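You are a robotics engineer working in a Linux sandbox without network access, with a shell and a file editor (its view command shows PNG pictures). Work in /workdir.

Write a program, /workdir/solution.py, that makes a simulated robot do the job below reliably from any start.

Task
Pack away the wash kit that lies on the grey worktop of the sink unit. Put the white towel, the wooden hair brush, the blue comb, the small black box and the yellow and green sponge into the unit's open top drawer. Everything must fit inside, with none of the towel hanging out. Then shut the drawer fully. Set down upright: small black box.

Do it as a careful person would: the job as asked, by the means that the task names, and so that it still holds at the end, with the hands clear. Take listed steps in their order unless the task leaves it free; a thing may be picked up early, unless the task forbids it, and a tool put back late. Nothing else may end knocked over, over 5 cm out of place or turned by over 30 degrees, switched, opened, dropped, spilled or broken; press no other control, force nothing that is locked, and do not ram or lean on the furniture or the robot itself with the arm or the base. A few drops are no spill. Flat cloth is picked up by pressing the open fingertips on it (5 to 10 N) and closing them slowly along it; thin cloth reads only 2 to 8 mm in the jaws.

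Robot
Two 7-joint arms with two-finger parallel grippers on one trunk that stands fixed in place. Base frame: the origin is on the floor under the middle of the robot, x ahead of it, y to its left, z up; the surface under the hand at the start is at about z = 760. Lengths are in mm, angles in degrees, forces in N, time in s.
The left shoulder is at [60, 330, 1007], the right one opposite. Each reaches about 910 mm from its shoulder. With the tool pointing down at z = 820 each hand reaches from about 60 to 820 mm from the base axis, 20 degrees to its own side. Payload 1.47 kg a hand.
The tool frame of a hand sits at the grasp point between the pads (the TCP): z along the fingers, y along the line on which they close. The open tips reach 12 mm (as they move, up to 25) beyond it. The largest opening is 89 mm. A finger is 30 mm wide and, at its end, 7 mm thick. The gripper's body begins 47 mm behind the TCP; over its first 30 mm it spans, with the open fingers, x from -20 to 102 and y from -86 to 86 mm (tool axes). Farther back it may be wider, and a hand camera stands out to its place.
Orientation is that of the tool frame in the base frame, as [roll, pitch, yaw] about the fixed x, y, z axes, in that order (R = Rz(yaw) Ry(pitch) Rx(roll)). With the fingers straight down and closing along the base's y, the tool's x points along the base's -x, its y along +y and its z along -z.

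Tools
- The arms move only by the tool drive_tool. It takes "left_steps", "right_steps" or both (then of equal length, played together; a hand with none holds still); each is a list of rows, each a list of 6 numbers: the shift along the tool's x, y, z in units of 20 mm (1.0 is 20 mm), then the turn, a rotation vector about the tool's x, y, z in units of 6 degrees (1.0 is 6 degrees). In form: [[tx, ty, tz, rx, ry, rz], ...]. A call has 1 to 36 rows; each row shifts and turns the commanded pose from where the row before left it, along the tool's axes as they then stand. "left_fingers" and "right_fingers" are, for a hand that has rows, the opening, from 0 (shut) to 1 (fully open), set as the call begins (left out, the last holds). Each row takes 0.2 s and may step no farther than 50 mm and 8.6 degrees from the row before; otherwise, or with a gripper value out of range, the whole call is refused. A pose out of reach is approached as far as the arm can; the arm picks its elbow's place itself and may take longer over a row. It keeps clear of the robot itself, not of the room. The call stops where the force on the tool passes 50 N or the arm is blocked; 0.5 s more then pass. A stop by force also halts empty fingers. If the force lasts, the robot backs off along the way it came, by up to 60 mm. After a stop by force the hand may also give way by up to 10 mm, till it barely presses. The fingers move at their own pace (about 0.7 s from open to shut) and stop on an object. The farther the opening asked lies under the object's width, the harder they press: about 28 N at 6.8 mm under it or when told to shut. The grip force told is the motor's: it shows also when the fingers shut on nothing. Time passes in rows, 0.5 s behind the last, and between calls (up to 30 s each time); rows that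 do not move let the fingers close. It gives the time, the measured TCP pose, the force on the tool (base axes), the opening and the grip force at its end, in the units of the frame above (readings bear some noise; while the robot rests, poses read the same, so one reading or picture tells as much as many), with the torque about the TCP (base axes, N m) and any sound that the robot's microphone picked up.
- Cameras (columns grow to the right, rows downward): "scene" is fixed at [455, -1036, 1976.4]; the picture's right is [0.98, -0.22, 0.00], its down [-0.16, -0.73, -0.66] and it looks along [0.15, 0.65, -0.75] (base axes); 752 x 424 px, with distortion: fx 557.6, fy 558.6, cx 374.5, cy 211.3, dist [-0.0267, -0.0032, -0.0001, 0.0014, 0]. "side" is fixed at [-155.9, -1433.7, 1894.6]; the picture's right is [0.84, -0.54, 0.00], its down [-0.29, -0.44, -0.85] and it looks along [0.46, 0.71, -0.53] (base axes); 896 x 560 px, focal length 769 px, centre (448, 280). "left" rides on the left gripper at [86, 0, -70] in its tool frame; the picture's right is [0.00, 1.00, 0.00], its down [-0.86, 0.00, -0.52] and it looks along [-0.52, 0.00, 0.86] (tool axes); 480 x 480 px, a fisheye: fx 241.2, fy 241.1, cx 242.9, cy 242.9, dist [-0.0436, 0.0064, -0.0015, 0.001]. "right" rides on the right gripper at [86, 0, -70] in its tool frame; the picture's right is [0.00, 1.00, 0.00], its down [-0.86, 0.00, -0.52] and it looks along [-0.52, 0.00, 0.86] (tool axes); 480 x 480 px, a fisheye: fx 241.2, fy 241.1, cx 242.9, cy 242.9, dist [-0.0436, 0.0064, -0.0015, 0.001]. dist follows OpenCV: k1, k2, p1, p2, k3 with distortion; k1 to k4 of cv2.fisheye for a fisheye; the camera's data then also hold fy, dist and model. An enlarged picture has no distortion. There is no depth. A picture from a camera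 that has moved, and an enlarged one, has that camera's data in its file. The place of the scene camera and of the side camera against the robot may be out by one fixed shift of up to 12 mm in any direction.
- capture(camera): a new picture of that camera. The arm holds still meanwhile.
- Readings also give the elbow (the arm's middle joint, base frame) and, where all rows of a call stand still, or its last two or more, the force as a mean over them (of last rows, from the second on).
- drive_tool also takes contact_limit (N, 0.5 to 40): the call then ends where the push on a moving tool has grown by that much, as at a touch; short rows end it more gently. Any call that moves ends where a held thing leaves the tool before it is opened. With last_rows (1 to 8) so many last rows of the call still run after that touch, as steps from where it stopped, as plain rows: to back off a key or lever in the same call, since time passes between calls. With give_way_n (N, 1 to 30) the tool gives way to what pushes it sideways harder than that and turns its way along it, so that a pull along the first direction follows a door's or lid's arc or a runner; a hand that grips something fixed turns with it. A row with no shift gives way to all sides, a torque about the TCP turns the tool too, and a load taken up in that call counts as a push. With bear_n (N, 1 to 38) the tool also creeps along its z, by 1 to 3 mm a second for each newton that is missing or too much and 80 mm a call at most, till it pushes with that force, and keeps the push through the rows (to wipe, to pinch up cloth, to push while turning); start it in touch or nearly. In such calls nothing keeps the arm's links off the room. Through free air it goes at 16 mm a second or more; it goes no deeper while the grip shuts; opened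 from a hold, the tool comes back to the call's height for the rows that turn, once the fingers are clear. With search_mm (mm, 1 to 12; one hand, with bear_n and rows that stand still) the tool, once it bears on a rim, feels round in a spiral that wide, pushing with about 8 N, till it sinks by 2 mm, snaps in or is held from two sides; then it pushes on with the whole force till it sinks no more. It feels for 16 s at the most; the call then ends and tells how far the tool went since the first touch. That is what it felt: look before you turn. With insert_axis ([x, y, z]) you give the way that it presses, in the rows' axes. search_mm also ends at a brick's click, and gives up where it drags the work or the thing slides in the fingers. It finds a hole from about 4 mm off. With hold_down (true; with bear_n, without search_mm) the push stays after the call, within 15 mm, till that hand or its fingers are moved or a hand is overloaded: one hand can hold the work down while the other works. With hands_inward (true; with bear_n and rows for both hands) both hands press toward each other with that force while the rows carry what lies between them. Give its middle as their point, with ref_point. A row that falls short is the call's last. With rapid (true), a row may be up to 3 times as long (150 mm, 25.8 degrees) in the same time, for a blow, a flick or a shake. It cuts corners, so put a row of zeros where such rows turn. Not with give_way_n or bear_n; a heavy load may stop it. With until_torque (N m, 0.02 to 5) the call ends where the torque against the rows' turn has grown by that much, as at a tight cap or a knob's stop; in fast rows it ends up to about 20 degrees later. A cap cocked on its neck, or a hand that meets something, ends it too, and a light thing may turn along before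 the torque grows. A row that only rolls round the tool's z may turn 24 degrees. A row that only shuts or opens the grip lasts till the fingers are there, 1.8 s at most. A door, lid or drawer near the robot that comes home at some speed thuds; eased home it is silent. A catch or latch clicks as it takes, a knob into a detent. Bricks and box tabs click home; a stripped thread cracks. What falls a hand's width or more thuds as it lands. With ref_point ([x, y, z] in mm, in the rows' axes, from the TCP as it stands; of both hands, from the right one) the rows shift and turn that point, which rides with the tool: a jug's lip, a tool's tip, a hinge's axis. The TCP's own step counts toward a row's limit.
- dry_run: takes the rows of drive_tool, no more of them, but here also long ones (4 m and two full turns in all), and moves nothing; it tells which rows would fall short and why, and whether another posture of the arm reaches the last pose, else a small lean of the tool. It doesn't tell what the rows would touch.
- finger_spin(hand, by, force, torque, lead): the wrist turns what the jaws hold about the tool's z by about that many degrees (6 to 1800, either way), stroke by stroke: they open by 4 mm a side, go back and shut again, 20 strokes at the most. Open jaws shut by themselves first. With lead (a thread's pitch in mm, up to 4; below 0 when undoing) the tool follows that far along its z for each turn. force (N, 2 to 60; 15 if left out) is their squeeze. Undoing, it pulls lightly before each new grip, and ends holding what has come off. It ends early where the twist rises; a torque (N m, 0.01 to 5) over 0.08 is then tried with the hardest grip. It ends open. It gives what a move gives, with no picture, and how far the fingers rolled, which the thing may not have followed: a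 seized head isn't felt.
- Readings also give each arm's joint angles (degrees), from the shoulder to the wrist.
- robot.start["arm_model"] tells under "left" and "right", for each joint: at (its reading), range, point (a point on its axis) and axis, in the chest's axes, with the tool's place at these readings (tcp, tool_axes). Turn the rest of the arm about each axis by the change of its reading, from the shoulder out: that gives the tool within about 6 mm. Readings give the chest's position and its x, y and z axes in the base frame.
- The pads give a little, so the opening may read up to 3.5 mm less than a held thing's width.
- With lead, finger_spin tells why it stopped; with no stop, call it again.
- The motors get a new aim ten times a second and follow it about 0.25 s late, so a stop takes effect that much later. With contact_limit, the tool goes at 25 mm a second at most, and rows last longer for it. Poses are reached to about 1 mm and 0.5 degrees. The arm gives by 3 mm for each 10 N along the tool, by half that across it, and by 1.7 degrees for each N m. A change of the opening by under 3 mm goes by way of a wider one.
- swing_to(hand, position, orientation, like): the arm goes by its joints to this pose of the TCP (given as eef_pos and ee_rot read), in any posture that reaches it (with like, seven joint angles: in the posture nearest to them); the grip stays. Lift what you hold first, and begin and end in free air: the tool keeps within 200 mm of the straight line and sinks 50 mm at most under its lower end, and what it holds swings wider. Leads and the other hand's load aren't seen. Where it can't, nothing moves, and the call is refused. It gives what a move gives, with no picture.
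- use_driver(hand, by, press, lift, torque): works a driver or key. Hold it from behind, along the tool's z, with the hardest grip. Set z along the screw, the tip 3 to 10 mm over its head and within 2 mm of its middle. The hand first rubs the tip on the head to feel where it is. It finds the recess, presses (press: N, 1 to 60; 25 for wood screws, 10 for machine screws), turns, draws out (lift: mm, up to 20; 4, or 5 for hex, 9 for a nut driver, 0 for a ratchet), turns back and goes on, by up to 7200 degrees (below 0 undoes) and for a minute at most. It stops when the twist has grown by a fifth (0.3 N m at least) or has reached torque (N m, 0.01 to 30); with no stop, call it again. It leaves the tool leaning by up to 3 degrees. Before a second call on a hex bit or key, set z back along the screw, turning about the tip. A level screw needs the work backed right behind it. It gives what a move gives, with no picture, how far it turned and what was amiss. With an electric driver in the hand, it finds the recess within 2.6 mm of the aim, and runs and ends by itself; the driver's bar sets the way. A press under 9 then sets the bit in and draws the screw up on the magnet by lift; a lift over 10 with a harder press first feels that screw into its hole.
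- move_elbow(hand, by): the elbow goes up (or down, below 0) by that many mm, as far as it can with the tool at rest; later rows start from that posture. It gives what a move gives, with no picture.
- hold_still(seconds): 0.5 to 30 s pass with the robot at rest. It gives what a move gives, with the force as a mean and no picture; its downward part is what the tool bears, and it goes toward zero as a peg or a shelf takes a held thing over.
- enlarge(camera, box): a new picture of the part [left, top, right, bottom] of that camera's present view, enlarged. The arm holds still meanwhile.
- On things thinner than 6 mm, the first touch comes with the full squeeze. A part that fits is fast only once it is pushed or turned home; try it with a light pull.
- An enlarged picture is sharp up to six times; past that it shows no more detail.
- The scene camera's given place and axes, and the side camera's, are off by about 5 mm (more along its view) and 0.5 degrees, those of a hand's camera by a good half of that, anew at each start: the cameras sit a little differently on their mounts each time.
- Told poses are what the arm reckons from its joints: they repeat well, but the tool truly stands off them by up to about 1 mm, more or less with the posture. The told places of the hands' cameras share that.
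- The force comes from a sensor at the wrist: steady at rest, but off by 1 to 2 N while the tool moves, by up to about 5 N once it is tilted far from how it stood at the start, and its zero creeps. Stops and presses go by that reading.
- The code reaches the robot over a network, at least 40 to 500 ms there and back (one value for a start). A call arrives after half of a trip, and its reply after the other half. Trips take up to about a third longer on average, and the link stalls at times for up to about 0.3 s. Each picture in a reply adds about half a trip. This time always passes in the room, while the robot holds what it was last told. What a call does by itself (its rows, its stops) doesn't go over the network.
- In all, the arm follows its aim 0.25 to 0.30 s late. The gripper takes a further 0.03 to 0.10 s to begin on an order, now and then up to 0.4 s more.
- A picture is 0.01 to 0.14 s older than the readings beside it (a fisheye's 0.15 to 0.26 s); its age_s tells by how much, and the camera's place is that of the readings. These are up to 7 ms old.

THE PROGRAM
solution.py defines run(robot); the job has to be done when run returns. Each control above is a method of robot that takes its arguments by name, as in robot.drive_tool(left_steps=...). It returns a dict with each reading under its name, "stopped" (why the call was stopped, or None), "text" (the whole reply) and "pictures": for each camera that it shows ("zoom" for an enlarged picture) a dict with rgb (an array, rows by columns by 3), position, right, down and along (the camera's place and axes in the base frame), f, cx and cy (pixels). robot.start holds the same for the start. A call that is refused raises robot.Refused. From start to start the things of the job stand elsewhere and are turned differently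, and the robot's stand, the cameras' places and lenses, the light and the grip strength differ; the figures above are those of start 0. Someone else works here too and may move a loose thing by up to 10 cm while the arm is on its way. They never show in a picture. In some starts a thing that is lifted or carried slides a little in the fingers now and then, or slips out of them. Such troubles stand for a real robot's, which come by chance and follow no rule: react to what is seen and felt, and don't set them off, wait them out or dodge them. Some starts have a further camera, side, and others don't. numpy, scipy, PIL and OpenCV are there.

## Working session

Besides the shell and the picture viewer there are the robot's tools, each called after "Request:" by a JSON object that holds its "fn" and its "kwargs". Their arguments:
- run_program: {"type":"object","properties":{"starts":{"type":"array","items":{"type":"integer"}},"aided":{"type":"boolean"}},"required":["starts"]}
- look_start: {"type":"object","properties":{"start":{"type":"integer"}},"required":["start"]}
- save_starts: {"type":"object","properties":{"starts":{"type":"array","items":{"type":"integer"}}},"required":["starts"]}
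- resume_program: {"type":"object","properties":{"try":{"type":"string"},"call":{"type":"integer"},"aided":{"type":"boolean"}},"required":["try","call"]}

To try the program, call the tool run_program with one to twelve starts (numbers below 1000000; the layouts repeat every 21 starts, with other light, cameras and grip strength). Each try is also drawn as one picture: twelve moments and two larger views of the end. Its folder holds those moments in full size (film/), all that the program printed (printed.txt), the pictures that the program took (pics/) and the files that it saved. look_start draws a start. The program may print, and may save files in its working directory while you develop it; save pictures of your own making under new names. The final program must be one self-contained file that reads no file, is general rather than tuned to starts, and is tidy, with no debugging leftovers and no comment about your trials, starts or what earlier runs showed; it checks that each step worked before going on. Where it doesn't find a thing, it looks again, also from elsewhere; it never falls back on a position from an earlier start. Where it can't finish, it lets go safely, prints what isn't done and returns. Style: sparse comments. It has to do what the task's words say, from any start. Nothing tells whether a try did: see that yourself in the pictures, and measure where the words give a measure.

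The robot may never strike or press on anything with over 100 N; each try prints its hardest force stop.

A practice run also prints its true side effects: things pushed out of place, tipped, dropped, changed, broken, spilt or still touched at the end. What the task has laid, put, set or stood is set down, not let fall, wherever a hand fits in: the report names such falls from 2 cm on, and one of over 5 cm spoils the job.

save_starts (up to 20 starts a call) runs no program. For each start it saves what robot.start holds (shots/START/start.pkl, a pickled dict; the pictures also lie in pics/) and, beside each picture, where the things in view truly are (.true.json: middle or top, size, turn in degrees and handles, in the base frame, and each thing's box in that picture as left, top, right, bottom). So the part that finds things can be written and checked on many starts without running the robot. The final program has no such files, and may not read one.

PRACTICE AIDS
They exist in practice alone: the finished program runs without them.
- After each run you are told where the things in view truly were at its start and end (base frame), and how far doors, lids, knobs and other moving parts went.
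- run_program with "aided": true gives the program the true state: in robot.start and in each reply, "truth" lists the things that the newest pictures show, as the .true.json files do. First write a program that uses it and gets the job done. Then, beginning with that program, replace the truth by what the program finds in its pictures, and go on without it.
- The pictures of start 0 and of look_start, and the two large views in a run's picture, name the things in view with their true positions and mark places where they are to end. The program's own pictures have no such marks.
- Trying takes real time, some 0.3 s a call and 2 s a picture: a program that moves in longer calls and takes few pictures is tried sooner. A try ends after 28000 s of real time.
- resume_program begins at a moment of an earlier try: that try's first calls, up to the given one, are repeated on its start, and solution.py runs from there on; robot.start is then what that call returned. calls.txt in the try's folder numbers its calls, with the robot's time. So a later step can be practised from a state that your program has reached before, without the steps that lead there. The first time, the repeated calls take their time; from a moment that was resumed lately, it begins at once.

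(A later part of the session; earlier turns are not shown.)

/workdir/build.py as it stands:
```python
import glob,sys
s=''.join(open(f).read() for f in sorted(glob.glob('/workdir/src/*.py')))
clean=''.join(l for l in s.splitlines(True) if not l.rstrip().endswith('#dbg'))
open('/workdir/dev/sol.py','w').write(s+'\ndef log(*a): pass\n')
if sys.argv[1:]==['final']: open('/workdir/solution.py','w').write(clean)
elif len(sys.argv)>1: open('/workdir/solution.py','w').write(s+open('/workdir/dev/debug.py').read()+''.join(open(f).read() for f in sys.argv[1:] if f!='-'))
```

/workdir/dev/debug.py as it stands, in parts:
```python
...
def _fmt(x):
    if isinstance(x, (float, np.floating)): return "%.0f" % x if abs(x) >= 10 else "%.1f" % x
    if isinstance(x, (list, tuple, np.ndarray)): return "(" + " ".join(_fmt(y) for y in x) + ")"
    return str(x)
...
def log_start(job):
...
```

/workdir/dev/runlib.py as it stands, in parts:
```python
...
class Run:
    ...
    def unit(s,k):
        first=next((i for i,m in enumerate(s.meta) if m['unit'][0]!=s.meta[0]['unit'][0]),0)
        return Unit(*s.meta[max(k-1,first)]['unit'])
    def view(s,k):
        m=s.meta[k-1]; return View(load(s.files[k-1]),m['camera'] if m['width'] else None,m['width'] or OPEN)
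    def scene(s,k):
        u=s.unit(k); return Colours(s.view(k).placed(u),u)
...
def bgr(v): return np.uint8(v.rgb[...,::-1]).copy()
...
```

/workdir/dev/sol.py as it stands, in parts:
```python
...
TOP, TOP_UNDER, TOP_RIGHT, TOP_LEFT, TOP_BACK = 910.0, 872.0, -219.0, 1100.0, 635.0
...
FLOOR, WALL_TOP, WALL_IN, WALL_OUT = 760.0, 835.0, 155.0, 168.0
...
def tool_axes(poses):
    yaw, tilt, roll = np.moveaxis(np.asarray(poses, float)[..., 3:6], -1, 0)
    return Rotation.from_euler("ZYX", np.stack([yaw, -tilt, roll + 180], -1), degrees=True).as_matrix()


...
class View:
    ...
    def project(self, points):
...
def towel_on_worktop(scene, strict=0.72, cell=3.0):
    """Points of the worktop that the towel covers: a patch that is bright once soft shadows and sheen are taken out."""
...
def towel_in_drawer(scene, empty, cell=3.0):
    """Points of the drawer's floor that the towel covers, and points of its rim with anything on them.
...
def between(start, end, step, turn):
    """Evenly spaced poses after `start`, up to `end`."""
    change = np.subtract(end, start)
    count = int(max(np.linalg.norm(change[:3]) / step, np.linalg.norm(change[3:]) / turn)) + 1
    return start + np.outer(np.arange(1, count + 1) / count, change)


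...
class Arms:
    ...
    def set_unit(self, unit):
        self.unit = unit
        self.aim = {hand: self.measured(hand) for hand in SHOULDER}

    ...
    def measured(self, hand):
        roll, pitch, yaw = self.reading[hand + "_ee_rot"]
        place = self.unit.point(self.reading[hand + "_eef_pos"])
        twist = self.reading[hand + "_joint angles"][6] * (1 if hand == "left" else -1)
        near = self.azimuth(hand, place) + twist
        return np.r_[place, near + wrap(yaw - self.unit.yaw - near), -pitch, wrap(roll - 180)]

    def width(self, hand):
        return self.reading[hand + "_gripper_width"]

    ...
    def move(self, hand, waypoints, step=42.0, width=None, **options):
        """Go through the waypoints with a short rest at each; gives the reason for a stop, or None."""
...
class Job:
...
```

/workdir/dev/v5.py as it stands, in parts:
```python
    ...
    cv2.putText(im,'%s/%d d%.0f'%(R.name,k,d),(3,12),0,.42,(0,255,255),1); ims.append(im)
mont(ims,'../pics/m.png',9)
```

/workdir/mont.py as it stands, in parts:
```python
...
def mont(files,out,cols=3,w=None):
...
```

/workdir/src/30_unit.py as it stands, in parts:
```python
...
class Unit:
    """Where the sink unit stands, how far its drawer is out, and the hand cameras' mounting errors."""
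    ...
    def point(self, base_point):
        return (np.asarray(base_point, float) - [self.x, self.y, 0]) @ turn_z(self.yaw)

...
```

View /workdir/runs/008_start0/film.png

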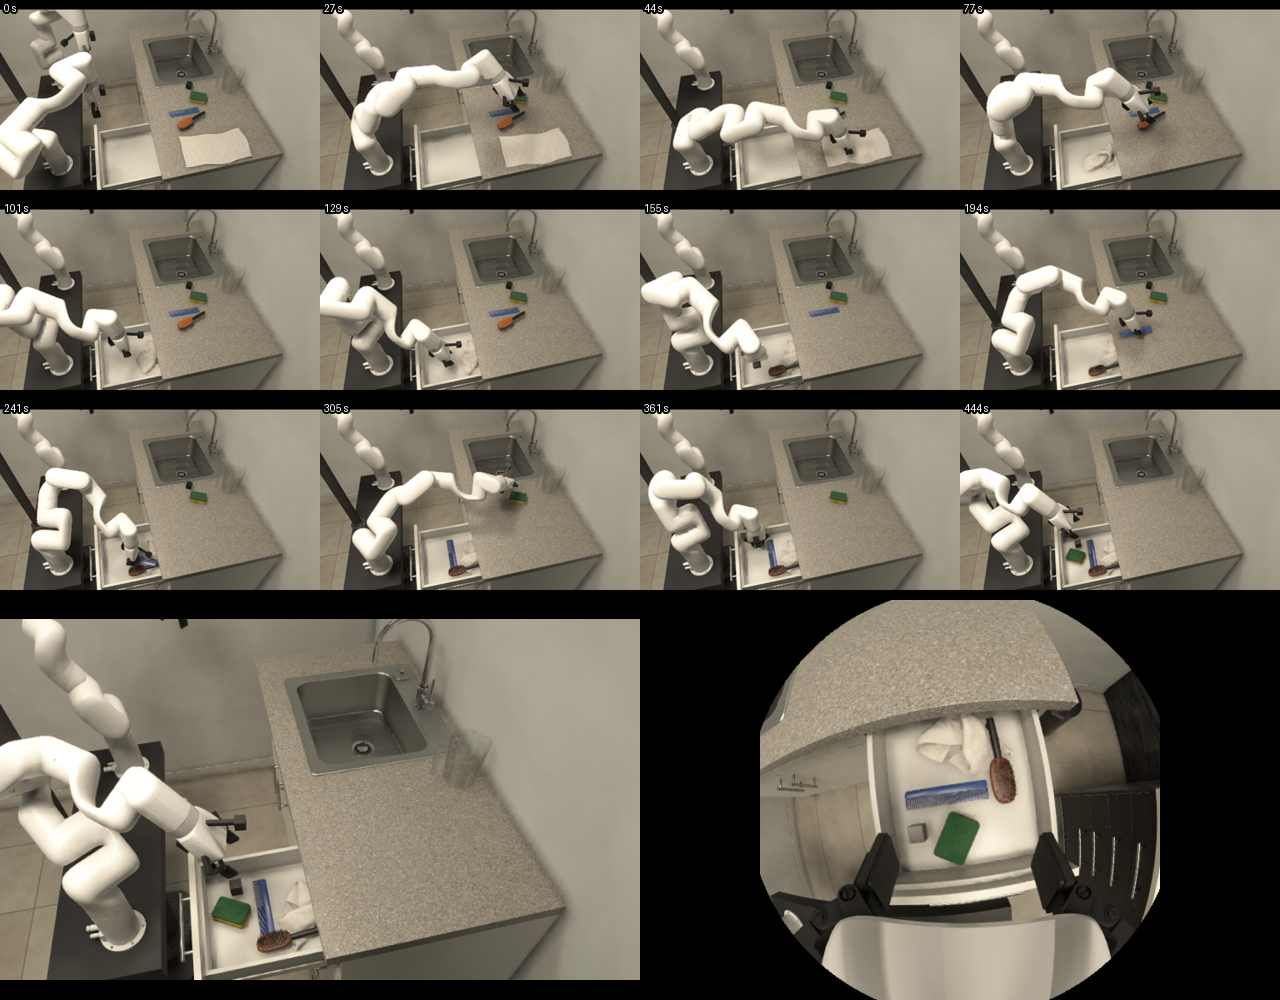

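```bash
cd /workdir/dev && python3 - <<'EOF'
from runlib import *
R=Run('8.0')
for k in (1,12,13,14,20,21,22,24,25,27,47):
    print(k,[ {a:b for a,b in t.items() if a not in('box','corners')} for t in R.meta[k-1]['truth'] if t['name'] in('comb','wooden hair brush')])
EOF
python3 runlib.py 8.0 4 12 13 14 20 21 24 27 47; ./L 8.1 | grep -v seen; ./L 8.3 | cut -c1-150
```

```text
1 [{'name': 'wooden hair brush', 'centre': [802.0, -318.0, 928.0], 'size': [183.0, 50.0, 37.0], 'yaw': -159.0, 'tilt': 0, 'foot_top_z': [910.0, 947.0]}, {'name': 'comb', 'centre': [786.0, -240.0, 912.0], 'size': [175.0, 40.0, 4.0], 'yaw': 180.0, 'tilt': 0, 'foot_top_z': [910.0, 914.0]}]
12 [{'name': 'wooden hair brush', 'centre': [802.0, -318.0, 928.0], 'size': [183.0, 50.0, 37.0], 'yaw': -159.0, 'tilt': 0, 'foot_top_z': [910.0, 947.0]}, {'name': 'comb', 'centre': [786.0, -240.0, 912.0], 'size': [175.0, 40.0, 4.0], 'yaw': 180.0, 'tilt': 0, 'foot_top_z': [910.0, 914.0]}]
13 [{'name': 'wooden hair brush', 'centre': [510.0, -463.0, 783.0], 'size': [183.0, 50.0, 37.0], 'yaw': -176.0, 'tilt': 176, 'foot_top_z': [759.0, 808.0]}, {'name': 'comb', 'centre': [786.0, -240.0, 912.0], 'size': [175.0, 40.0, 4.0], 'yaw': 180.0, 'tilt': 0, 'foot_top_z': [910.0, 914.0]}]
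14 [{'name': 'wooden hair brush', 'centre': [510.0, -463.0, 783.0], 'size': [183.0, 50.0, 37.0], 'yaw': -176.0, 'tilt': 176, 'foot_top_z': [759.0, 808.0]}, {'name': 'comb', 'centre': [786.0, -240.0, 912.0], 'size': [175.0, 40.0, 4.0], 'yaw': 180.0, 'tilt': 0, 'foot_top_z': [910.0, 914.0]}]
20 [{'name': 'wooden hair brush', 'centre': [510.0, -463.0, 783.0], 'size': [183.0, 50.0, 37.0], 'yaw': -176.0, 'tilt': 176, 'foot_top_z': [759.0, 808.0]}, {'name': 'comb', 'centre': [498.0, -412.0, 781.0], 'size': [175.0, 40.0, 4.0], 'yaw': 151.0, 'tilt': 18, 'foot_top_z': [759.0, 803.0]}]
21 [{'name': 'wooden hair brush', 'centre': [510.0, -463.0, 783.0], 'size': [183.0, 50.0, 37.0], 'yaw': -176.0, 'tilt': 176, 'foot_top_z': [759.0, 808.0]}, {'name': 'comb', 'centre': [498.0, -412.0, 781.0], 'size': [175.0, 40.0, 4.0], 'yaw': 151.0, 'tilt': 18, 'foot_top_z': [759.0, 803.0]}]
22 [{'name': 'wooden hair brush', 'centre': [510.0, -463.0, 783.0], 'size': [183.0, 50.0, 37.0], 'yaw': -176.0, 'tilt': 176, 'foot_top_z': [759.0, 808.0]}, {'name': 'comb', 'centre': [498.0, -412.0, 781.0], 'size': [175.0, 40.0, 4.0], 'yaw': 151.0, 'tilt': 18, 'foot_top_z': [759.0, 803.0]}]
24 [{'name': 'wooden hair brush', 'centre': [510.0, -464.0, 783.0], 'size': [183.0, 50.0, 37.0], 'yaw': -177.0, 'tilt': 176, 'foot_top_z': [759.0, 807.0]}, {'name': 'comb', 'centre': [469.0, -374.0, 783.0], 'size': [175.0, 40.0, 4.0], 'yaw': 116.0, 'tilt': 166, 'foot_top_z': [759.0, 807.0]}]
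25 [{'name': 'wooden hair brush', 'centre': [510.0, -464.0, 783.0], 'size': [183.0, 50.0, 37.0], 'yaw': -177.0, 'tilt': 176, 'foot_top_z': [759.0, 807.0]}, {'name': 'comb', 'centre': [469.0, -374.0, 783.0], 'size': [175.0, 40.0, 4.0], 'yaw': 116.0, 'tilt': 166, 'foot_top_z': [759.0, 807.0]}]
27 [{'name': 'wooden hair brush', 'centre': [510.0, -465.0, 783.0], 'size': [183.0, 50.0, 37.0], 'yaw': -178.0, 'tilt': 176, 'foot_top_z': [759.0, 807.0]}, {'name': 'comb', 'centre': [454.0, -347.0, 761.0], 'size': [175.0, 40.0, 4.0], 'yaw': 90.0, 'tilt': 180, 'foot_top_z': [759.0, 763.0]}]
47 []
  0.0 unit (602 64 45 349) 393 85
  0.0 park right 1
 26.7 unit (605 68 45 350) 691 83 (4.2 14 1.3 3.2 -2.7 2.6)
 26.7 jug (548 255) 63 ((532 255) (388 -169))
 32.8 pinch (282 -73 939 -53 30 0.0) (282 -73 1172 -53 50 0.0)
 41.4 lower -0.1 (-2.0 -0.0 1.5) 62 stopped in row 9 (left hand): the force on the tool changed by as much
 56.2 pinched (282 -75 942 -53 31 -0.2) 65 (-1.4 -1.0 7.3)
 71.0 towel carried (-70 0.4 812 -0.1 35 0.1) 65 (-1.7 -0.1 1.1) None
 78.5 towel left 0.0
 82.0 heap 21 ((-187 -73) (20 59)) 0
 93.0 lower 0.0 (-0.1 -0.3 -0.2) 56 
 98.4 tucked (-35 4.5 789 -0.3 50 0.0) (-2.0 -0.3 0.6) None
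105.2 heap 15 ((-64 -91) (53 65)) 0
113.7 move brush (406 105 945 21 45 0.0) 75 (189 71 945 -60 45 0.0)
123.3 grip brush (0.7 0.2 0.7 -0.3 0.1 0.3) 50 28 (-0.6 -0.1 3.4)
128.5 carried (189 71 975 -60 45 -0.4) 50 28 (-2.3 -0.1 -0.7) None
132.7 lower 0.9 (-2.3 0.4 0.6) 50 stopped in row 8 (left hand): the force on the tool changed by as much
143.7 move brush (193 63 942 -64 5.0 0.0) 75 (-190 -85 792 -90 5.0 0.0)
153.8 grip brush (-0.5 0.5 -0.3 0.0 -0.2 0.2) 50 27 (-0.4 -0.1 -0.5)
161.6 carried (-191 -84 908 -90 4.8 0.1) 50 28 (-0.4 0.1 -1.1) None
169.3 lower -0.6 (-0.4 0.1 0.1) 50 stopped in row 8 (left hand): the force on the tool changed by as much
198.1 move comb (165 237 934 24 0.0 0.0) 66 (-102 -52 784 -90 0.0 0.0)
207.2 lower -1.5 (0.1 -0.2 0.7) 66 stopped in row 7 (left hand): the force on the tool changed by as much
210.3 grip comb (-0.0 0.1 0.1 0.2 0.2 -0.1) 40 28 (-0.5 -0.4 -0.1)
218.1 carried (-102 -52 902 -90 -0.0 0.1) 40 27 (-0.3 0.1 -0.3) None
226.1 lower -0.2 (-0.4 -0.3 0.5) 40 stopped in row 9 (left hand): the force on the tool changed by as much
240.5 move box (366 219 943 -44 10 0.0) 60 (-190 102 793 -90 10 0.0)
250.6 grip box (-0.4 1.9 1.0 0.0 0.1 0.0) 34 28 (-0.9 -0.4 -0.6)
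259.8 carried (-192 104 911 -90 9.8 -0.2) 34 28 (-1.2 0.1 -0.6) None
267.7 lower 0.2 (-1.0 -0.1 0.0) 34 stopped in row 9 (left hand): the force on the tool changed by as much
279.9 move sponge (73 79 936 8.1 0.0 0.0) 86 (-112 94 786 -90 0.0 0.0)
289.3 grip sponge (-0.1 0.5 2.1 0.1 0.2 -0.1) 47 7.9 (-0.7 -0.3 2.8)
295.9 carried (-113 95 903 -90 -0.1 0.0) 46 7.0 (-0.6 -0.6 -0.8) None
303.6 lower 1.9 (-0.4 0.3 2.1) 47 stopped in row 8 (left hand): the force on the tool changed by as much
310.4 heap 16 ((-151 -91) (53 65)) 0
339.7 push left (-327 0.0 858 -90 0.0 30) 252 (50 43 30 79 -46 83 45)
352.9 pushed (-76 -0.8 858 -90 0.2 30) (-4.6 -0.2 0.5) None
352.9 pushed 991 (-4.6 -0.2 0.5) t_gripper_force: 0.1
right_joint angles: [-20.1, -23.7, -15.9, 104.0, -6.4, 99.0, 6.9]
right_elbow: [-12.0, -319.0, 1296.0]
left joints allow a turn about the tool's z of: [210.0, -160.0]
chest position: [0.1, 0.1, 1007.1]
chest axes: [[1.0, 0.0, 0.0001], [0.0, 1.0, 0.0001], [-0.0001, -0.0001, 1.0]]
361.0 push left (-84 140 790 -30 75 0.0) 107 (40 29 21 142 -104 82 167)
366.6 pushed (-1.2 139 788 -30 75 0.1) (-5.9 0.3 1.4) None
370.3 pushed 0.0 (-4.5 0.5 2.1)  of: [350.0, -10.0]
chest position: [0.1, 0.1, 1007.1]
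chest axes: [[1.0, 0.0, 0.0], [0.0, 1.0, 0.0001], [0.0, -0.0001, 1.0]]
heard: click
stopped in row 15 (left hand): the force on the tool changed by as much as was asked; the commanded pose now lies on the row's line, as far along as the tool got
  0.0 unit (480 624 90 351) 319 84
  0.0 park right 1
 25.2 unit (479 628 90 351) 572 84 (26 31 -13 2.8 -2.4 0.5)
 25.2 jug (500 255) 65 ((500 255) (500 255))
 25.2 seen#4 brush(263 53 -8.9) e4.5 d(6 4 4) | comb(262 191 187) e4.2 d(3 6 4)
 25.2 seen#4 brush(255 50 339) e2.8 d(-2 0 -8) | comb(259 186 2.7) e2.2 d(-0 1 -1) | box(54 271 60) e3.2 d(1 1 1) | sponge(177 293 148) e2.4 d(-0 2 1)
 25.2 seen#4 brush(256 52 351) e3.0 d(-1 3 4)
 30.9 pinch (284 -76 938 -40 20 0.0) (284 -76 1172 -40 40 0.0)
 39.1 lower -0.7 (0.1 0.0 1.4) 62 stopped in row 9 (left hand): the force on the tool changed by as much
 53.1 pinched (284 -75 941 -40 20 0.0) 64 (0.5 1.1 7.5)
 67.4 towel carried (-70 -0.5 812 -0.2 35 0.2) 60 (-0.1 0.2 1.3) None
 74.3 towel left 39
 76.8 pinch (73 -46 934 -51 0.0 0.0) (73 -46 1297 -51 30 0.0)
 85.2 lower -4.0 (-0.0 0.3 0.8) 62 stopped in row 10 (left hand): the force on the tool changed by as muc
 94.2 pinched (74 -48 934 -51 0.2 0.0) 0.0 (0.6 -0.7 6.8)
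100.5 towel left 0.0
103.1 heap 21 ((-173 -88) (19 74)) 0
112.7 lower 0.0 (0.5 -0.1 0.4) 56 
117.5 tucked (-33 1.9 788 -0.4 50 0.5) (0.3 0.1 0.3) None
123.3 heap 17 ((-68 -97) (52 86)) 0
126.9 seen#11 brush(255 51 345) e2.3 d(-2 1 -2) | comb(260 187 2.2) e3.6 d(1 1 -1)
128.9 move brush (245 53 942 -15 5.0 0.0) 75 (-191 -85 792 -90 5.0 0.0)
137.8 grip brush (0.1 0.1 0.5 -0.2 -0.2 -0.2) 50 27 (0.2 0.1 -0.2)
144.8 carried (-192 -83 912 -90 5.1 0.0) 50 27 (0.4 0.3 -1.1) None
152.4 lower 0.2 (0.4 -0.4 0.2) 50 stopped in row 9 (left hand): the force on the tool changed by as much
155.5 seen#13 brush(-192 -97 271) e2.6 d(-0 1 -1)
161.1 seen#14 comb(259 186 2.3) e1.7 d(-0 0 -1) | sponge(179 291 149) e3.0 d(2 0 2)
161.1 move comb (259 186 934 2.3 0.0 0.0) 66 (-113 -52 784 -90 0.0 0.0)
170.3 lower -1.9 (0.3 0.4 0.9) 66 stopped in row 6 (left hand): the force on the tool changed by as much
172.8 grip comb (-0.1 0.0 -0.2 0.1 0.1 0.1) 40 28 (0.2 0.2 0.2)
179.9 carried (-114 -52 903 -90 -0.0 0.1) 40 28 (0.4 0.3 -0.2) None
187.6 lower -0.8 (0.2 0.5 0.2) 40 stopped in row 9 (left hand): the force on the tool changed by as much
190.6 seen#16 brush(-186 -97 262) e3.6 d(5 1 -10) | comb(-113 -49 91) e2.6 d(1 4 1)
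195.5 seen#17 brush(-194 -97 269) e3.4 d(-3 1 -4) | box(52 271 58) e0.9 d(-0 0 -0) | sponge(177 291 146) e1.5 d(-1 -0 -1)
195.5 seen#18 box(52 271 59) e0.4 d(-1 1 0)
199.4 move box (52 271 941 -31 0.0 0.0) 60 (-191 100 791 -90 0.0 0.0)
208.1 grip box (1.7 -0.2 -1.0 -0.3 0.1 0.1) 34 28 (0.4 0.3 0.1)
215.0 carried (-191 101 908 -90 0.2 -0.1) 34 28 (0.4 0.6 -0.2) None
222.5 lower -1.5 (0.2 0.4 0.2) 34 stopped in row 8 (left hand): the force on the tool changed by as much
225.6 seen#20 comb(-113 -50 90) e3.4 d(1 3 0) | box(-191 102 -0.3) e1.0 d(0 1 0)
225.6 seen#21 box(-190 103 0.6) e1.0 d(0 1 1)
230.8 seen#22 sponge(178 291 147) e1.4 d(1 0 -0)
234.4 move sponge (178 291 936 -33 0.0 0.0) 86 (-113 94 786 -90 0.0 0.0)
243.0 grip sponge (1.1 -0.1 1.9 -0.0 0.2 -0.1) 46 9.1 (-0.0 0.5 3.0)
249.8 carried (-113 94 903 -90 -0.0 -0.1) 46 7.0 (0.4 0.6 -0.1) None
257.2 lower 1.9 (0.2 1.2 2.5) 46 stopped in row 8 (left hand): the force on the tool changed by as much
260.5 seen#24 brush(-195 -94 267) e4.2 d(-4 4 -5) | comb(-112 -52 91) e2.8 d(2 2 1) | box(-190 103 180) e1.0 d(1 1 0) | sponge(-113 93 90) e1.2 d(0 -0
263.6 heap 17 ((-65 -97) (52 86)) 0
263.6 seen#25 brush(-192 -92 269) e2.6 d(-1 6 -4) | comb(-114 -51 90) e2.0 d(0 2 0) | box(-188 104 -1.3)! e2.4 d(2 2 -1) | sponge(-113 96 91) e1.6 d(0
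267.1 seen#26 comb(-111 -51 91) e3.3 d(2 2 1) | box(-190 102 180) e1.0 d(0 1 0) | sponge(-115 93 91) e1.8 d(-2 -0 0)
267.1 seen#27 box(-190 103 181) e1.0 d(1 1 2) | sponge(-117 94 91) e3.2 d(-3 1 1)
270.2 move box (-190 103 791 -89 0.0 0.0) 49 (-191 100 791 -90 0.0 0.0)
277.3 not confirmed
279.9 seen#29 comb(-113 -51 90) e3.0 d(1 2 -0) | box(-190 102 180) e1.0 d(0 1 0) | sponge(-116 93 90) e1.9 d(-2 -1 0)
279.9 seen#30 box(-190 102 181) e1.0 d(1 1 2) | sponge(-126 97 95)! e3.2 d(-12 3 5)
279.9 move box (-190 102 791 -89 0.0 0.0) 49 (-191 100 791 -90 0.0 0.0)
289.1 not confirmed
291.7 seen#32 comb(-113 -51 90) e3.2 d(1 2 -0) | box(-190 102 179) e1.0 d(0 1 -0) | sponge(-115 93 90) e1.8 d(-2 -0 0)
291.7 seen#33 box(-190 102 1.4) e1.0 d(0 1 2) | sponge(-117 94 91) e3.2 d(-4 1 1)
291.7 move box (-190 102 791 -89 0.0 0.0) 49 (-191 100 791 -90 0.0 0.0)
301.1 not confirmed
303.6 seen#35 comb(-113 -51 90) e3.1 d(1 2 -0) | box(-190 102 -0.8) e1.1 d(0 1 -0) | sponge(-116 93 90) e1.7 d(-2 -1 0)
303.6 seen#36 box(-190 102 1.7) e1.0 d(0 1 2) | sponge(-117 94 91) e3.0 d(-3 0 1)
303.6 move box (-190 102 791 -88 0.0 0.0) 49 (-191 100 791 -90 0.0 0.0)
312.7 not confirmed
315.3 seen#38 comb(-113 -51 90) e3.1 d(1 2 0) | box(-190 102 179) e1.1 d(0 1 0) | sponge(-116 93 91) e1.8 d(-2 -0 0)
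315.3 seen#39 box(-190 102 1.6) e1.0 d(1 1 2) | sponge(-117 94 91) e2.8 d(-3 0 0)
315.3 move box (-190 102 791 -88 0.0 0.0) 49 (-191 100 791 -90 0.0 0.0)
324.7 not confirmed
327.2 seen#41 comb(-112 -51 90) e3.2 d(2 2 0) | box(-190 102 -0.6) e1.0 d(0 1 0) | sponge(-116 93 91) e1.9 d(-2 -1 0)
327.2 seen#42 box(-190 102 1.6) e1.1 d(0 1 2) | sponge(-127 96 94)! e3.3 d(-13 3 4)
327.2 move box (-190 102 791 -88 0.0 0.0) 49 (-191 100 791 -90 0.0 0.0)
336.7 not confirmed
339.3 seen#44 comb(-113 -51 90) e3.1 d(1 2 0) | box(-190 102 179) e1.0 d(0 1 -0) | sponge(-116 93 90) e1.9 d(-2 -1 0)
339.3 seen#45 box(-190 102 1.7) e1.1 d(0 1 2) | sponge(-126 97 95)! e3.2 d(-12 3 5)
339.3 move box (-190 102 791 -88 0.0 0.0) 49 (-191 100 791 -90 0.0 0.0)
348.6 not confirmed
351.1 seen#47 comb(-113 -51 90) e3.1 d(0 2 -0) | box(-191 102 179) e1.0 d(0 1 -0) | sponge(-116 93 90) e1.8 d(-2 -0 0)
351.1 seen#48 box(-190 103 1.7) e1.1 d(0 1 2) | sponge(-117 94 91) e2.9 d(-4 0 1)
351.1 move box (-190 103 791 -88 0.0 0.0) 49 (-191 100 791 -90 0.0 0.0)
360.3 not confirmed
362.9 seen#50 comb(-112 -51 90) e3.2 d(2 2 0) | box(-191 103 -0.9) e1.0 d(0 1 -0) | sponge(-116 93 90) e1.8 d(-2 -0 0)
362.9 seen#51 box(-190 103 1.6) e1.0 d(0 1 2) | sponge(-117 95 91) e3.2 d(-3 1 1)
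362.9 move box (-190 103 791 -88 0.0 0.0) 49 (-191 100 791 -90 0.0 0.0)
372.1 not confirmed
376.6 heap 17 ((-68 -97) (52 86)) 0
376.6 seen#53 brush(-192 -92 269) e2.6 d(-1 6 -4) | comb(-114 -51 90) e2.0 d(-0 3 0) | box(-188 104 0.5)! e2.4 d(2 2 1) | sponge(-114 96 90) e1.6 d(-0
380.0 seen#54 comb(-113 -52 90) e3.0 d(1 2 -0) | box(-190 102 179) e1.0 d(0 1 -0) | sponge(-116 93 91) e1.8 d(-2 -1 0)
380.0 seen#55 box(-190 103 1.1) e1.0 d(0 1 2) | sponge(-117 94 91) e3.2 d(-4 0 0)
383.1 move box (-190 103 791 -89 0.0 0.0) 49 (-191 100 791 -90 0.0 0.0)
390.2 not confirmed
392.8 seen#57 comb(-113 -52 90) e3.1 d(1 2 -0) | box(-190 102 -0.3) e1.1 d(0 1 0) | sponge(-116 93 90) e1.9 d(-2 -1 0)
392.8 seen#58 box(-190 102 1.1) e1.0 d(0 1 2) | sponge(-117 94 91) e2.9 d(-3 0 0)
396.3 move box (-190 102 791 -89 0.0 0.0) 49 (-191 100 791 -90 0.0 0.0)
403.4 not confirmed
405.9 seen#60 comb(-113 -51 90) e3.2 d(1 2 -0) | box(-190 102 -0.7) e1.0 d(0 1 0) | sponge(-115 93 91) e1.8 d(-2 -0 0)
405.9 seen#61 box(-190 102 1.4) e0.9 d(0 1 2) | sponge(-117 94 91) e2.9 d(-3 0 1)
405.9 move box (-190 102 791 -89 0.0 0.0) 49 (-191 100 791 -90 0.0 0.0)
415.4 not confirmed
417.9 seen#63 comb(-112 -51 90) e3.1 d(1 2 0) | box(-190 102 -0.8) e1.0 d(0 1 -0) | sponge(-115 93 91) e1.8 d(-2 -1 0)
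417.9 seen#64 box(-190 102 1.7) e1.0 d(1 1 2) | sponge(-117 94 91) e2.9 d(-3 0 1)
417.9 move box (-190 102 791 -88 0.0 0.0) 49 (-191 100 791 -90 0.0 0.0)
427.5 not confirmed
430.0 seen#66 comb(-113 -52 90) e3.0 d(1 2 -0) | box(-191 102 -0.7) e1.1 d(0 1 0) | sponge(-116 93 90) e1.9 d(-2 -1 0)
430.0 seen#67 box(-190 102 181) e1.0 d(0 1 2) | sponge(-117 94 91) e2.8 d(-3 0 1)
433.4 move box (-190 102 791 -89 0.0 0.0) 49 (-191 100 791 -90 0.0 0.0)
440.5 not confirmed
443.1 seen#69 comb(-114 -52 90) e3.0 d(0 2 -0) | box(-191 102 -0.8) e1.0 d(-0 1 -0) | sponge(-116 93 91) e1.8 d(-2 -1 1)
443.1 seen#70 box(-190 102 1.1) e1.0 d(0 1 2) | sponge(-117 94 91) e3.4 d(-4 1 1)
443.1 move box (-190 102 791 -89 0.0 0.0) 49 (-191 100 791 -90 0.0 0.0)
452.0 not confirmed
454.6 seen#72 comb(-113 -51 90) e3.1 d(1 2 -0) | box(-190 102 -0.3) e1.0 d(0 1 0) | sponge(-115 93 90) e1.8 d(-2 -0 0)
454.6 seen#73 box(-190 103 182) e1.1 d(0 1 2) | sponge(-126 97 94)! e3.2 d(-13 3 4)
458.4 move box (-190 103 791 -88 0.0 0.0) 49 (-191 100 791 -90 0.0 0.0)
465.6 not confirmed
468.1 seen#75 comb(-113 -51 90) e3.1 d(1 2 -0) | box(-190 103 180) e1.0 d(0 1 0) | sponge(-116 93 90) e1.8 d(-2 -0 0)
468.1 seen#76 box(-190 102 1.4) e1.0 d(0 1 2) | sponge(-117 95 91) e3.2 d(-3 1 1)
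468.1 move box (-190 102 791 -89 0.0 0.0) 49 (-191 100 791 -90 0.0 0.0)
477.8 not confirmed
480.4 seen#78 comb(-113 -51 90) e3.1 d(1 2 0) | box(-190 102 -0.8) e1.0 d(0 1 -0) | sponge(-115 93 90) e1.9 d(-2 -0 0)
480.4 seen#79 box(-190 102 181) e1.0 d(0 1 2) | sponge(-117 95 91) e3.2 d(-3 1 1)
480.4 move box (-190 102 791 -89 0.0 0.0) 49 (-191 100 791 -90 0.0 0.0)
490.1 not confirmed
494.6 heap 17 ((-68 -97) (52 86)) 0
494.6 seen#81 brush(-192 -93 268) e2.6 d(-1 5 -4) | comb(-114 -52 -90) e2.2 d(0 2 0) | box(-189 103 -0.1)! e2.4 d(2 2 1) | sponge(-114 96 91) e1.7 d(0
```

View /workdir/pics/m.png

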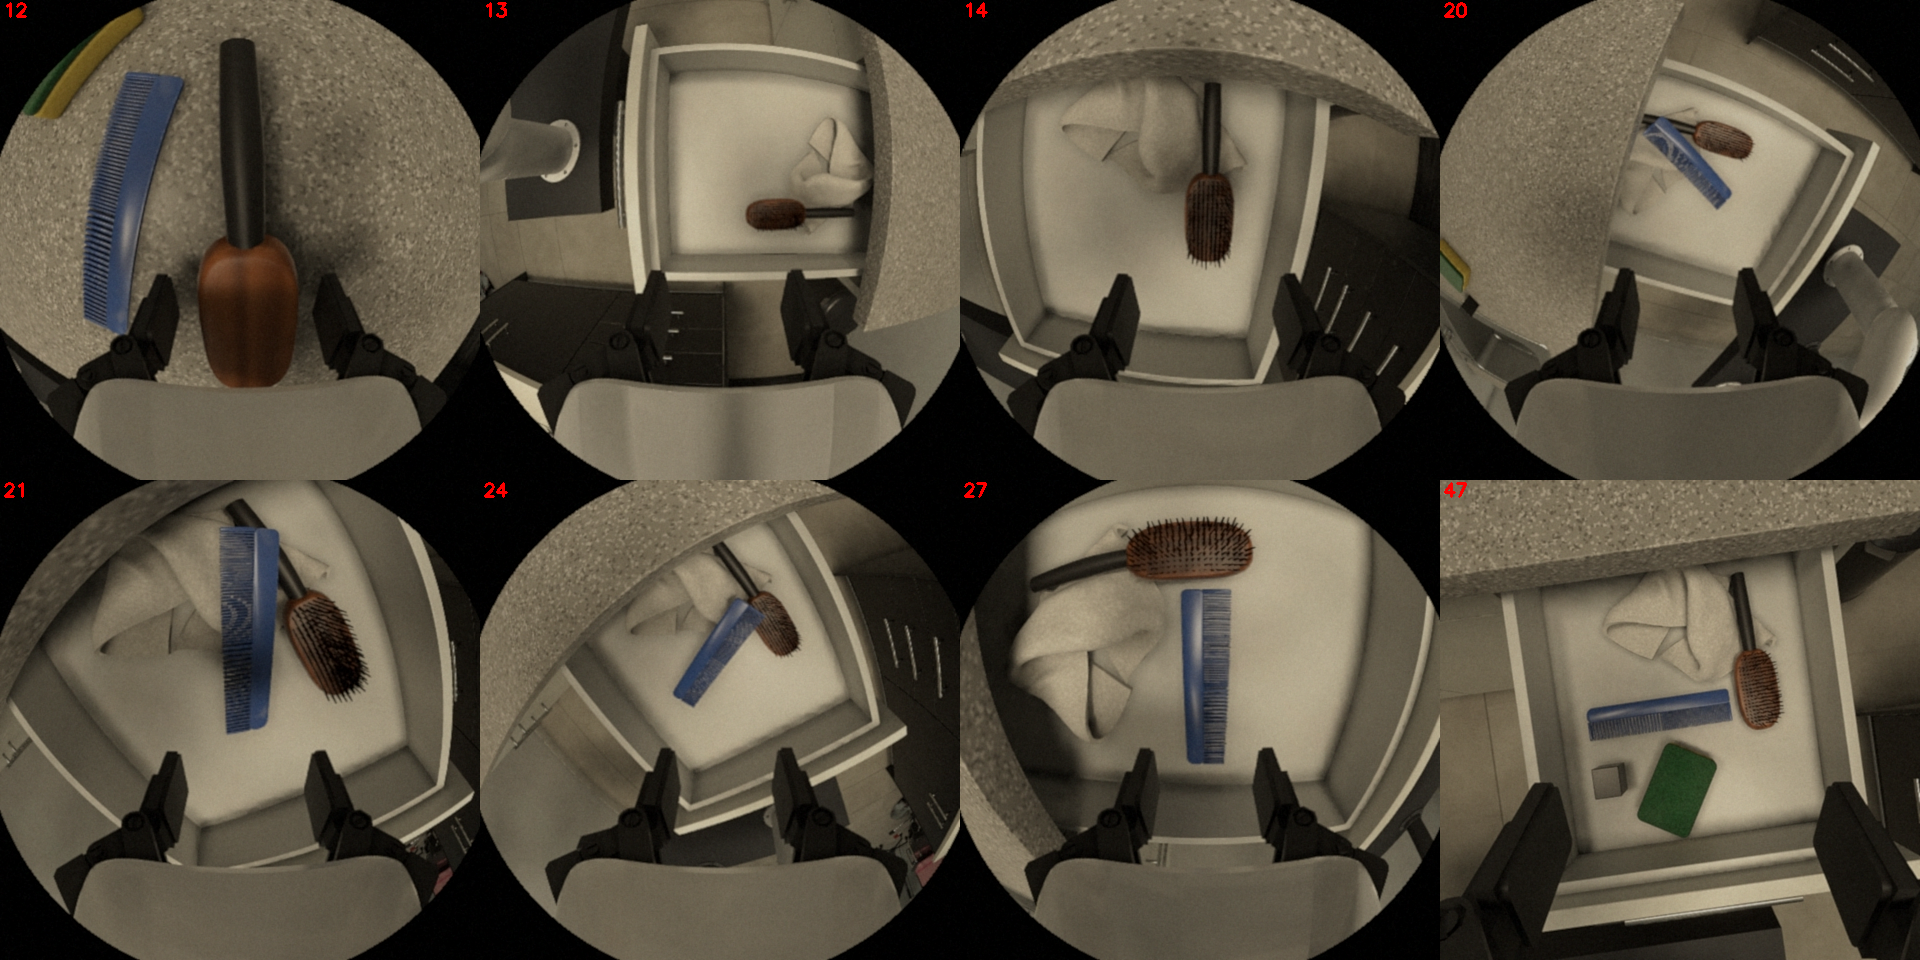

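```bash
cd /workdir/dev && grep -n -i -B1 -A1 "left the tool" ../runs/008_start0/calls.txt | cut -c1-220; cat > v1.py <<'EOF'
from runlib import *
def over(sc,pts,z,label):
    im=bgr(sc.view)
    if len(pts):
        for x,y in np.int32(sc.view.project(np.c_[pts,np.full(len(pts),z)]))[::3]:
            if 0<=x<480 and 0<=y<480: im[y,x]=(0,0,255)
    im=cv2.resize(im[:400],(480,400),interpolation=cv2.INTER_AREA); cv2.putText(im,label,(3,16),0,.55,(0,255,255),2)
    return im
ims=[]
for a in sys.argv[2:]:
    r,k=a.split('/'); R=Run(r); k=int(k); sc=R.scene(k)
    if sc.view.model: p=towel_on_worktop(sc); z=TOP+3
    else: p,o=towel_in_drawer(sc,R.scene(2)); z=FLOOR+2; a+=' over%d'%len(o)
    ims.append(over(sc,p,z,'%s %.0f'%(a,len(p)*9e-3)))
mont(ims,'../pics/m.png',int(sys.argv[1]))
EOF
python3 v1.py 4 8.3/6 8.3/7 8.3/8 8.3/9 8.3/10 8.3/25 8.0/8 8.0/10
```

```text
(no output)
```

View /workdir/pics/m.png

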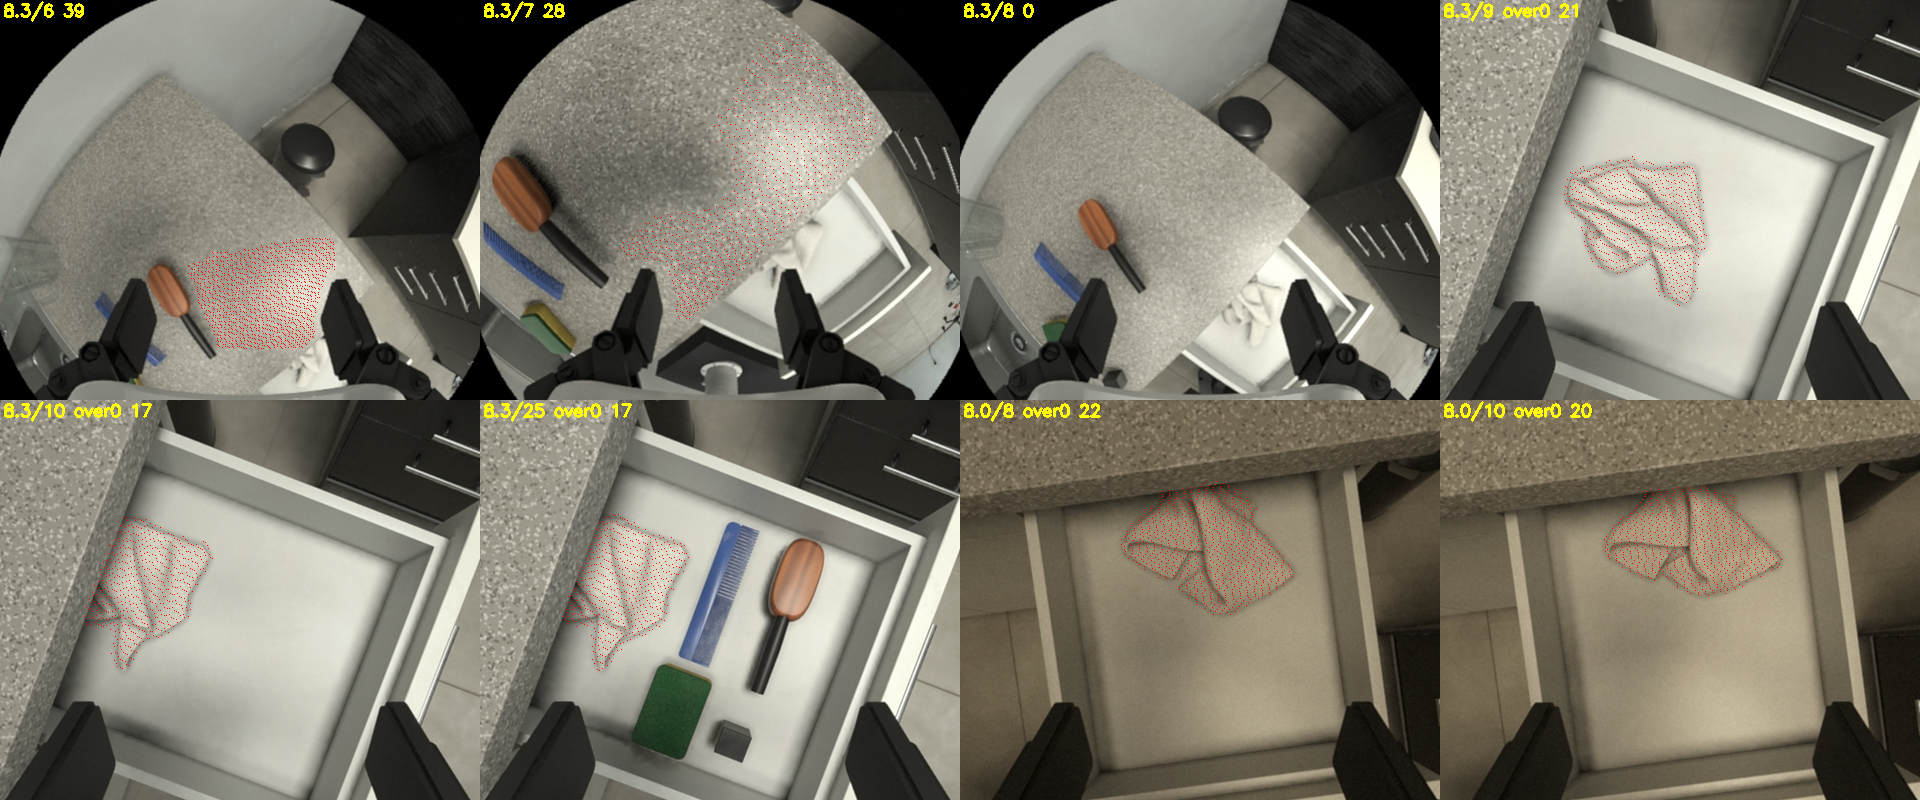

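```bash
cd /workdir/dev && awk 'NR>=128 && NR<=152' ../runs/008_start0/calls.txt | cut -c1-170; cp ../solution.py /tmp/solution_008.py; printf 'def run(robot):\n    robot.capture(camera="scene")\n' > ../solution.py
```

```text
128 229.8 s dry_run
129 230.8 s drive_tool
130 231.9 s drive_tool
131 236.4 s drive_tool
132 237.5 s drive_tool
133 239.6 s drive_tool
134 240.5 s drive_tool
135 242.0 s drive_tool
136 242.8 s capture
137 244.5 s dry_run
138 245.6 s drive_tool
139 246.7 s drive_tool
140 251.2 s drive_tool
141 252.3 s drive_tool
142 254.3 s drive_tool
143 255.4 s drive_tool
144 255.6 s capture
145 257.5 s drive_tool
146 260.7 s drive_tool
147 262.0 s drive_tool
148 264.1 s drive_tool
149 264.2 s capture
150 265.1 s dry_run
151 266.9 s drive_tool
152 267.1 s capture
```

Request:
{"fn": "resume_program", "kwargs": {"try": "008_start0", "call": 149, "aided": true}}

```text
start 0: the program ran to its end; ended at 265 s after 1 calls; force stops 0; side effects: wide comb tipped; wide comb was dropped, not set down; comb was let fall 13 cm into its place; picture: runs/009_start0/film.png
truly, at the start (base frame, mm): white neck towel middle [874.0, -497.0, 913.0], its own corners [[707.0, -394.0, 920.0], [699.0, -569.0, 913.0], [1031.0, -585.0, 920.0], [1039.0, -411.0, 913.0]], 100% lying open; top wash unit drawer inside top [541.0, -380.0, 760.0], turned -90.0 degrees; wooden hair brush middle [802.0, -318.0, 928.0], turned -159.0 degrees; comb middle [786.0, -240.0, 912.0], turned 180.0 degrees; sponge middle [892.0, -163.0, 926.0]; small black box middle [871.0, -57.0, 930.0], turned -128.0 degrees; top wash unit drawer middle [476.0, -380.0, 780.0], slid to 350.0 (shut 0.0, open 475.0)
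truly, at the end (base frame, mm): white neck towel middle [570.0, -398.0, 778.0], its own corners [[522.0, -359.0, 776.0], [517.0, -494.0, 766.0], [605.0, -455.0, 765.0], [521.0, -349.0, 764.0]], 31% lying open; top wash unit drawer inside top [541.0, -380.0, 760.0], turned -90.0 degrees; wooden hair brush middle [510.0, -464.0, 783.0], turned -177.0 degrees; comb middle [469.0, -374.0, 783.0], turned 116.0 degrees; sponge middle [892.0, -163.0, 926.0]; small black box middle [871.0, -57.0, 930.0], turned -128.0 degrees; top wash unit drawer middle [476.0, -380.0, 780.0], slid to 350.0 (shut 0.0, open 475.0)
truly, parts that move: top wash unit drawer slides from 0 (shut) to 475 (open) mm: 350 at the start, 350 to 350 on the way, 350 at the end; second wash unit drawer slides from 0 (shut) to 475 (open) mm: 0 at the start, 0 to 0 on the way, 0 at the end; third wash unit drawer slides from 0 (shut) to 475 (open) mm: 0 at the start, 0 to 0 on the way, 0 at the end
```

```bash
cd /workdir/dev && awk 'NR>=112 && NR<=127' ../runs/008_start0/calls.txt | cut -c1-170; python3 runlib.py 8.0 4 18 19 22 23
```

```text
112 204.6 s drive_tool
113 205.7 s drive_tool
114 210.2 s drive_tool
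115 211.2 s drive_tool
116 213.0 s drive_tool
117 214.1 s drive_tool
118 214.2 s capture
119 216.3 s drive_tool
120 217.8 s drive_tool
121 221.6 s drive_tool
122 222.8 s drive_tool
123 224.9 s drive_tool
124 225.1 s capture
125 226.2 s dry_run
126 228.2 s drive_tool
127 228.4 s capture
```

Request:
{"fn": "resume_program", "kwargs": {"try": "008_start0", "call": 124, "aided": true}}

```text
start 0: the program ran to its end; ended at 225 s after 1 calls; force stops 0; side effects: wide comb was dropped, not set down; comb was let fall 14 cm into its place; picture: runs/010_start0/film.png
truly, at the start (base frame, mm): white neck towel middle [874.0, -497.0, 913.0], its own corners [[707.0, -394.0, 920.0], [699.0, -569.0, 913.0], [1031.0, -585.0, 920.0], [1039.0, -411.0, 913.0]], 100% lying open; top wash unit drawer inside top [541.0, -380.0, 760.0], turned -90.0 degrees; wooden hair brush middle [802.0, -318.0, 928.0], turned -159.0 degrees; comb middle [786.0, -240.0, 912.0], turned 180.0 degrees; sponge middle [892.0, -163.0, 926.0]; small black box middle [871.0, -57.0, 930.0], turned -128.0 degrees; top wash unit drawer middle [476.0, -380.0, 780.0], slid to 350.0 (shut 0.0, open 475.0)
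truly, at the end (base frame, mm): white neck towel middle [570.0, -398.0, 777.0], its own corners [[522.0, -360.0, 777.0], [517.0, -494.0, 766.0], [605.0, -455.0, 765.0], [521.0, -349.0, 764.0]], 31% lying open; top wash unit drawer inside top [541.0, -380.0, 760.0], turned -90.0 degrees; wooden hair brush middle [510.0, -463.0, 783.0], turned -176.0 degrees; comb middle [498.0, -412.0, 781.0], turned 151.0 degrees; sponge middle [892.0, -163.0, 926.0]; small black box middle [871.0, -57.0, 930.0], turned -128.0 degrees; top wash unit drawer middle [476.0, -380.0, 780.0], slid to 350.0 (shut 0.0, open 475.0)
truly, parts that move: top wash unit drawer slides from 0 (shut) to 475 (open) mm: 350 at the start, 350 to 350 on the way, 350 at the end; second wash unit drawer slides from 0 (shut) to 475 (open) mm: 0 at the start, 0 to 0 on the way, 0 at the end; third wash unit drawer slides from 0 (shut) to 475 (open) mm: 0 at the start, 0 to 0 on the way, 0 at the end
```

View /workdir/pics/m.png

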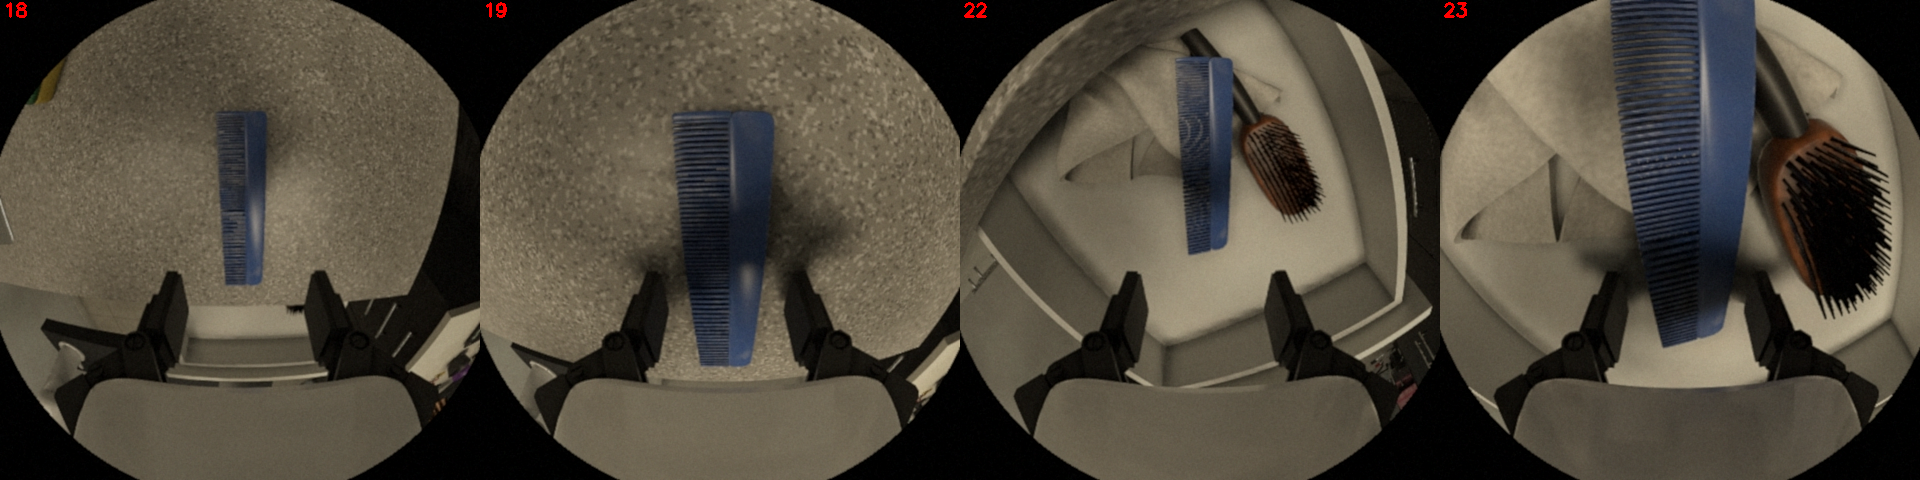

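```bash
cd /workdir && cat > dev/x_trace.py <<'EOF'


def run(robot):
    job = Job(robot); log_start(job); arms = job.arms
    arms.set_unit(Unit(576, -382, -0.2, 350))
    def show():
        r = robot.capture(camera="right")
        t = [t for t in r["truth"] if t["name"] == "comb"]
        p = arms.measured("right")
        print(_fmt(arms.reading["clock"]), _fmt(p), arms.width("right"), arms.reading["right_gripper_force"], t and (_fmt((arms.unit.point(t[0]["centre"]) - p[:3]) @ tool_axes(p)), t[0]["tilt"], t[0]["yaw"]))
    show()
    start = arms.aim["right"].copy(); start[2] = 964
    for pose in [start, *between(start, np.array([-182, -52, 964, -90, 0, 0.0]), 55, 90), np.array([-182, -52, 900, -90, 0, 0.0])]:
        stopped = arms.move("right", [pose], step=25)
        show()
        if stopped:
            print(stopped); break
EOF
python3 build.py dev/x_trace.py
```

```text
(no output)
```

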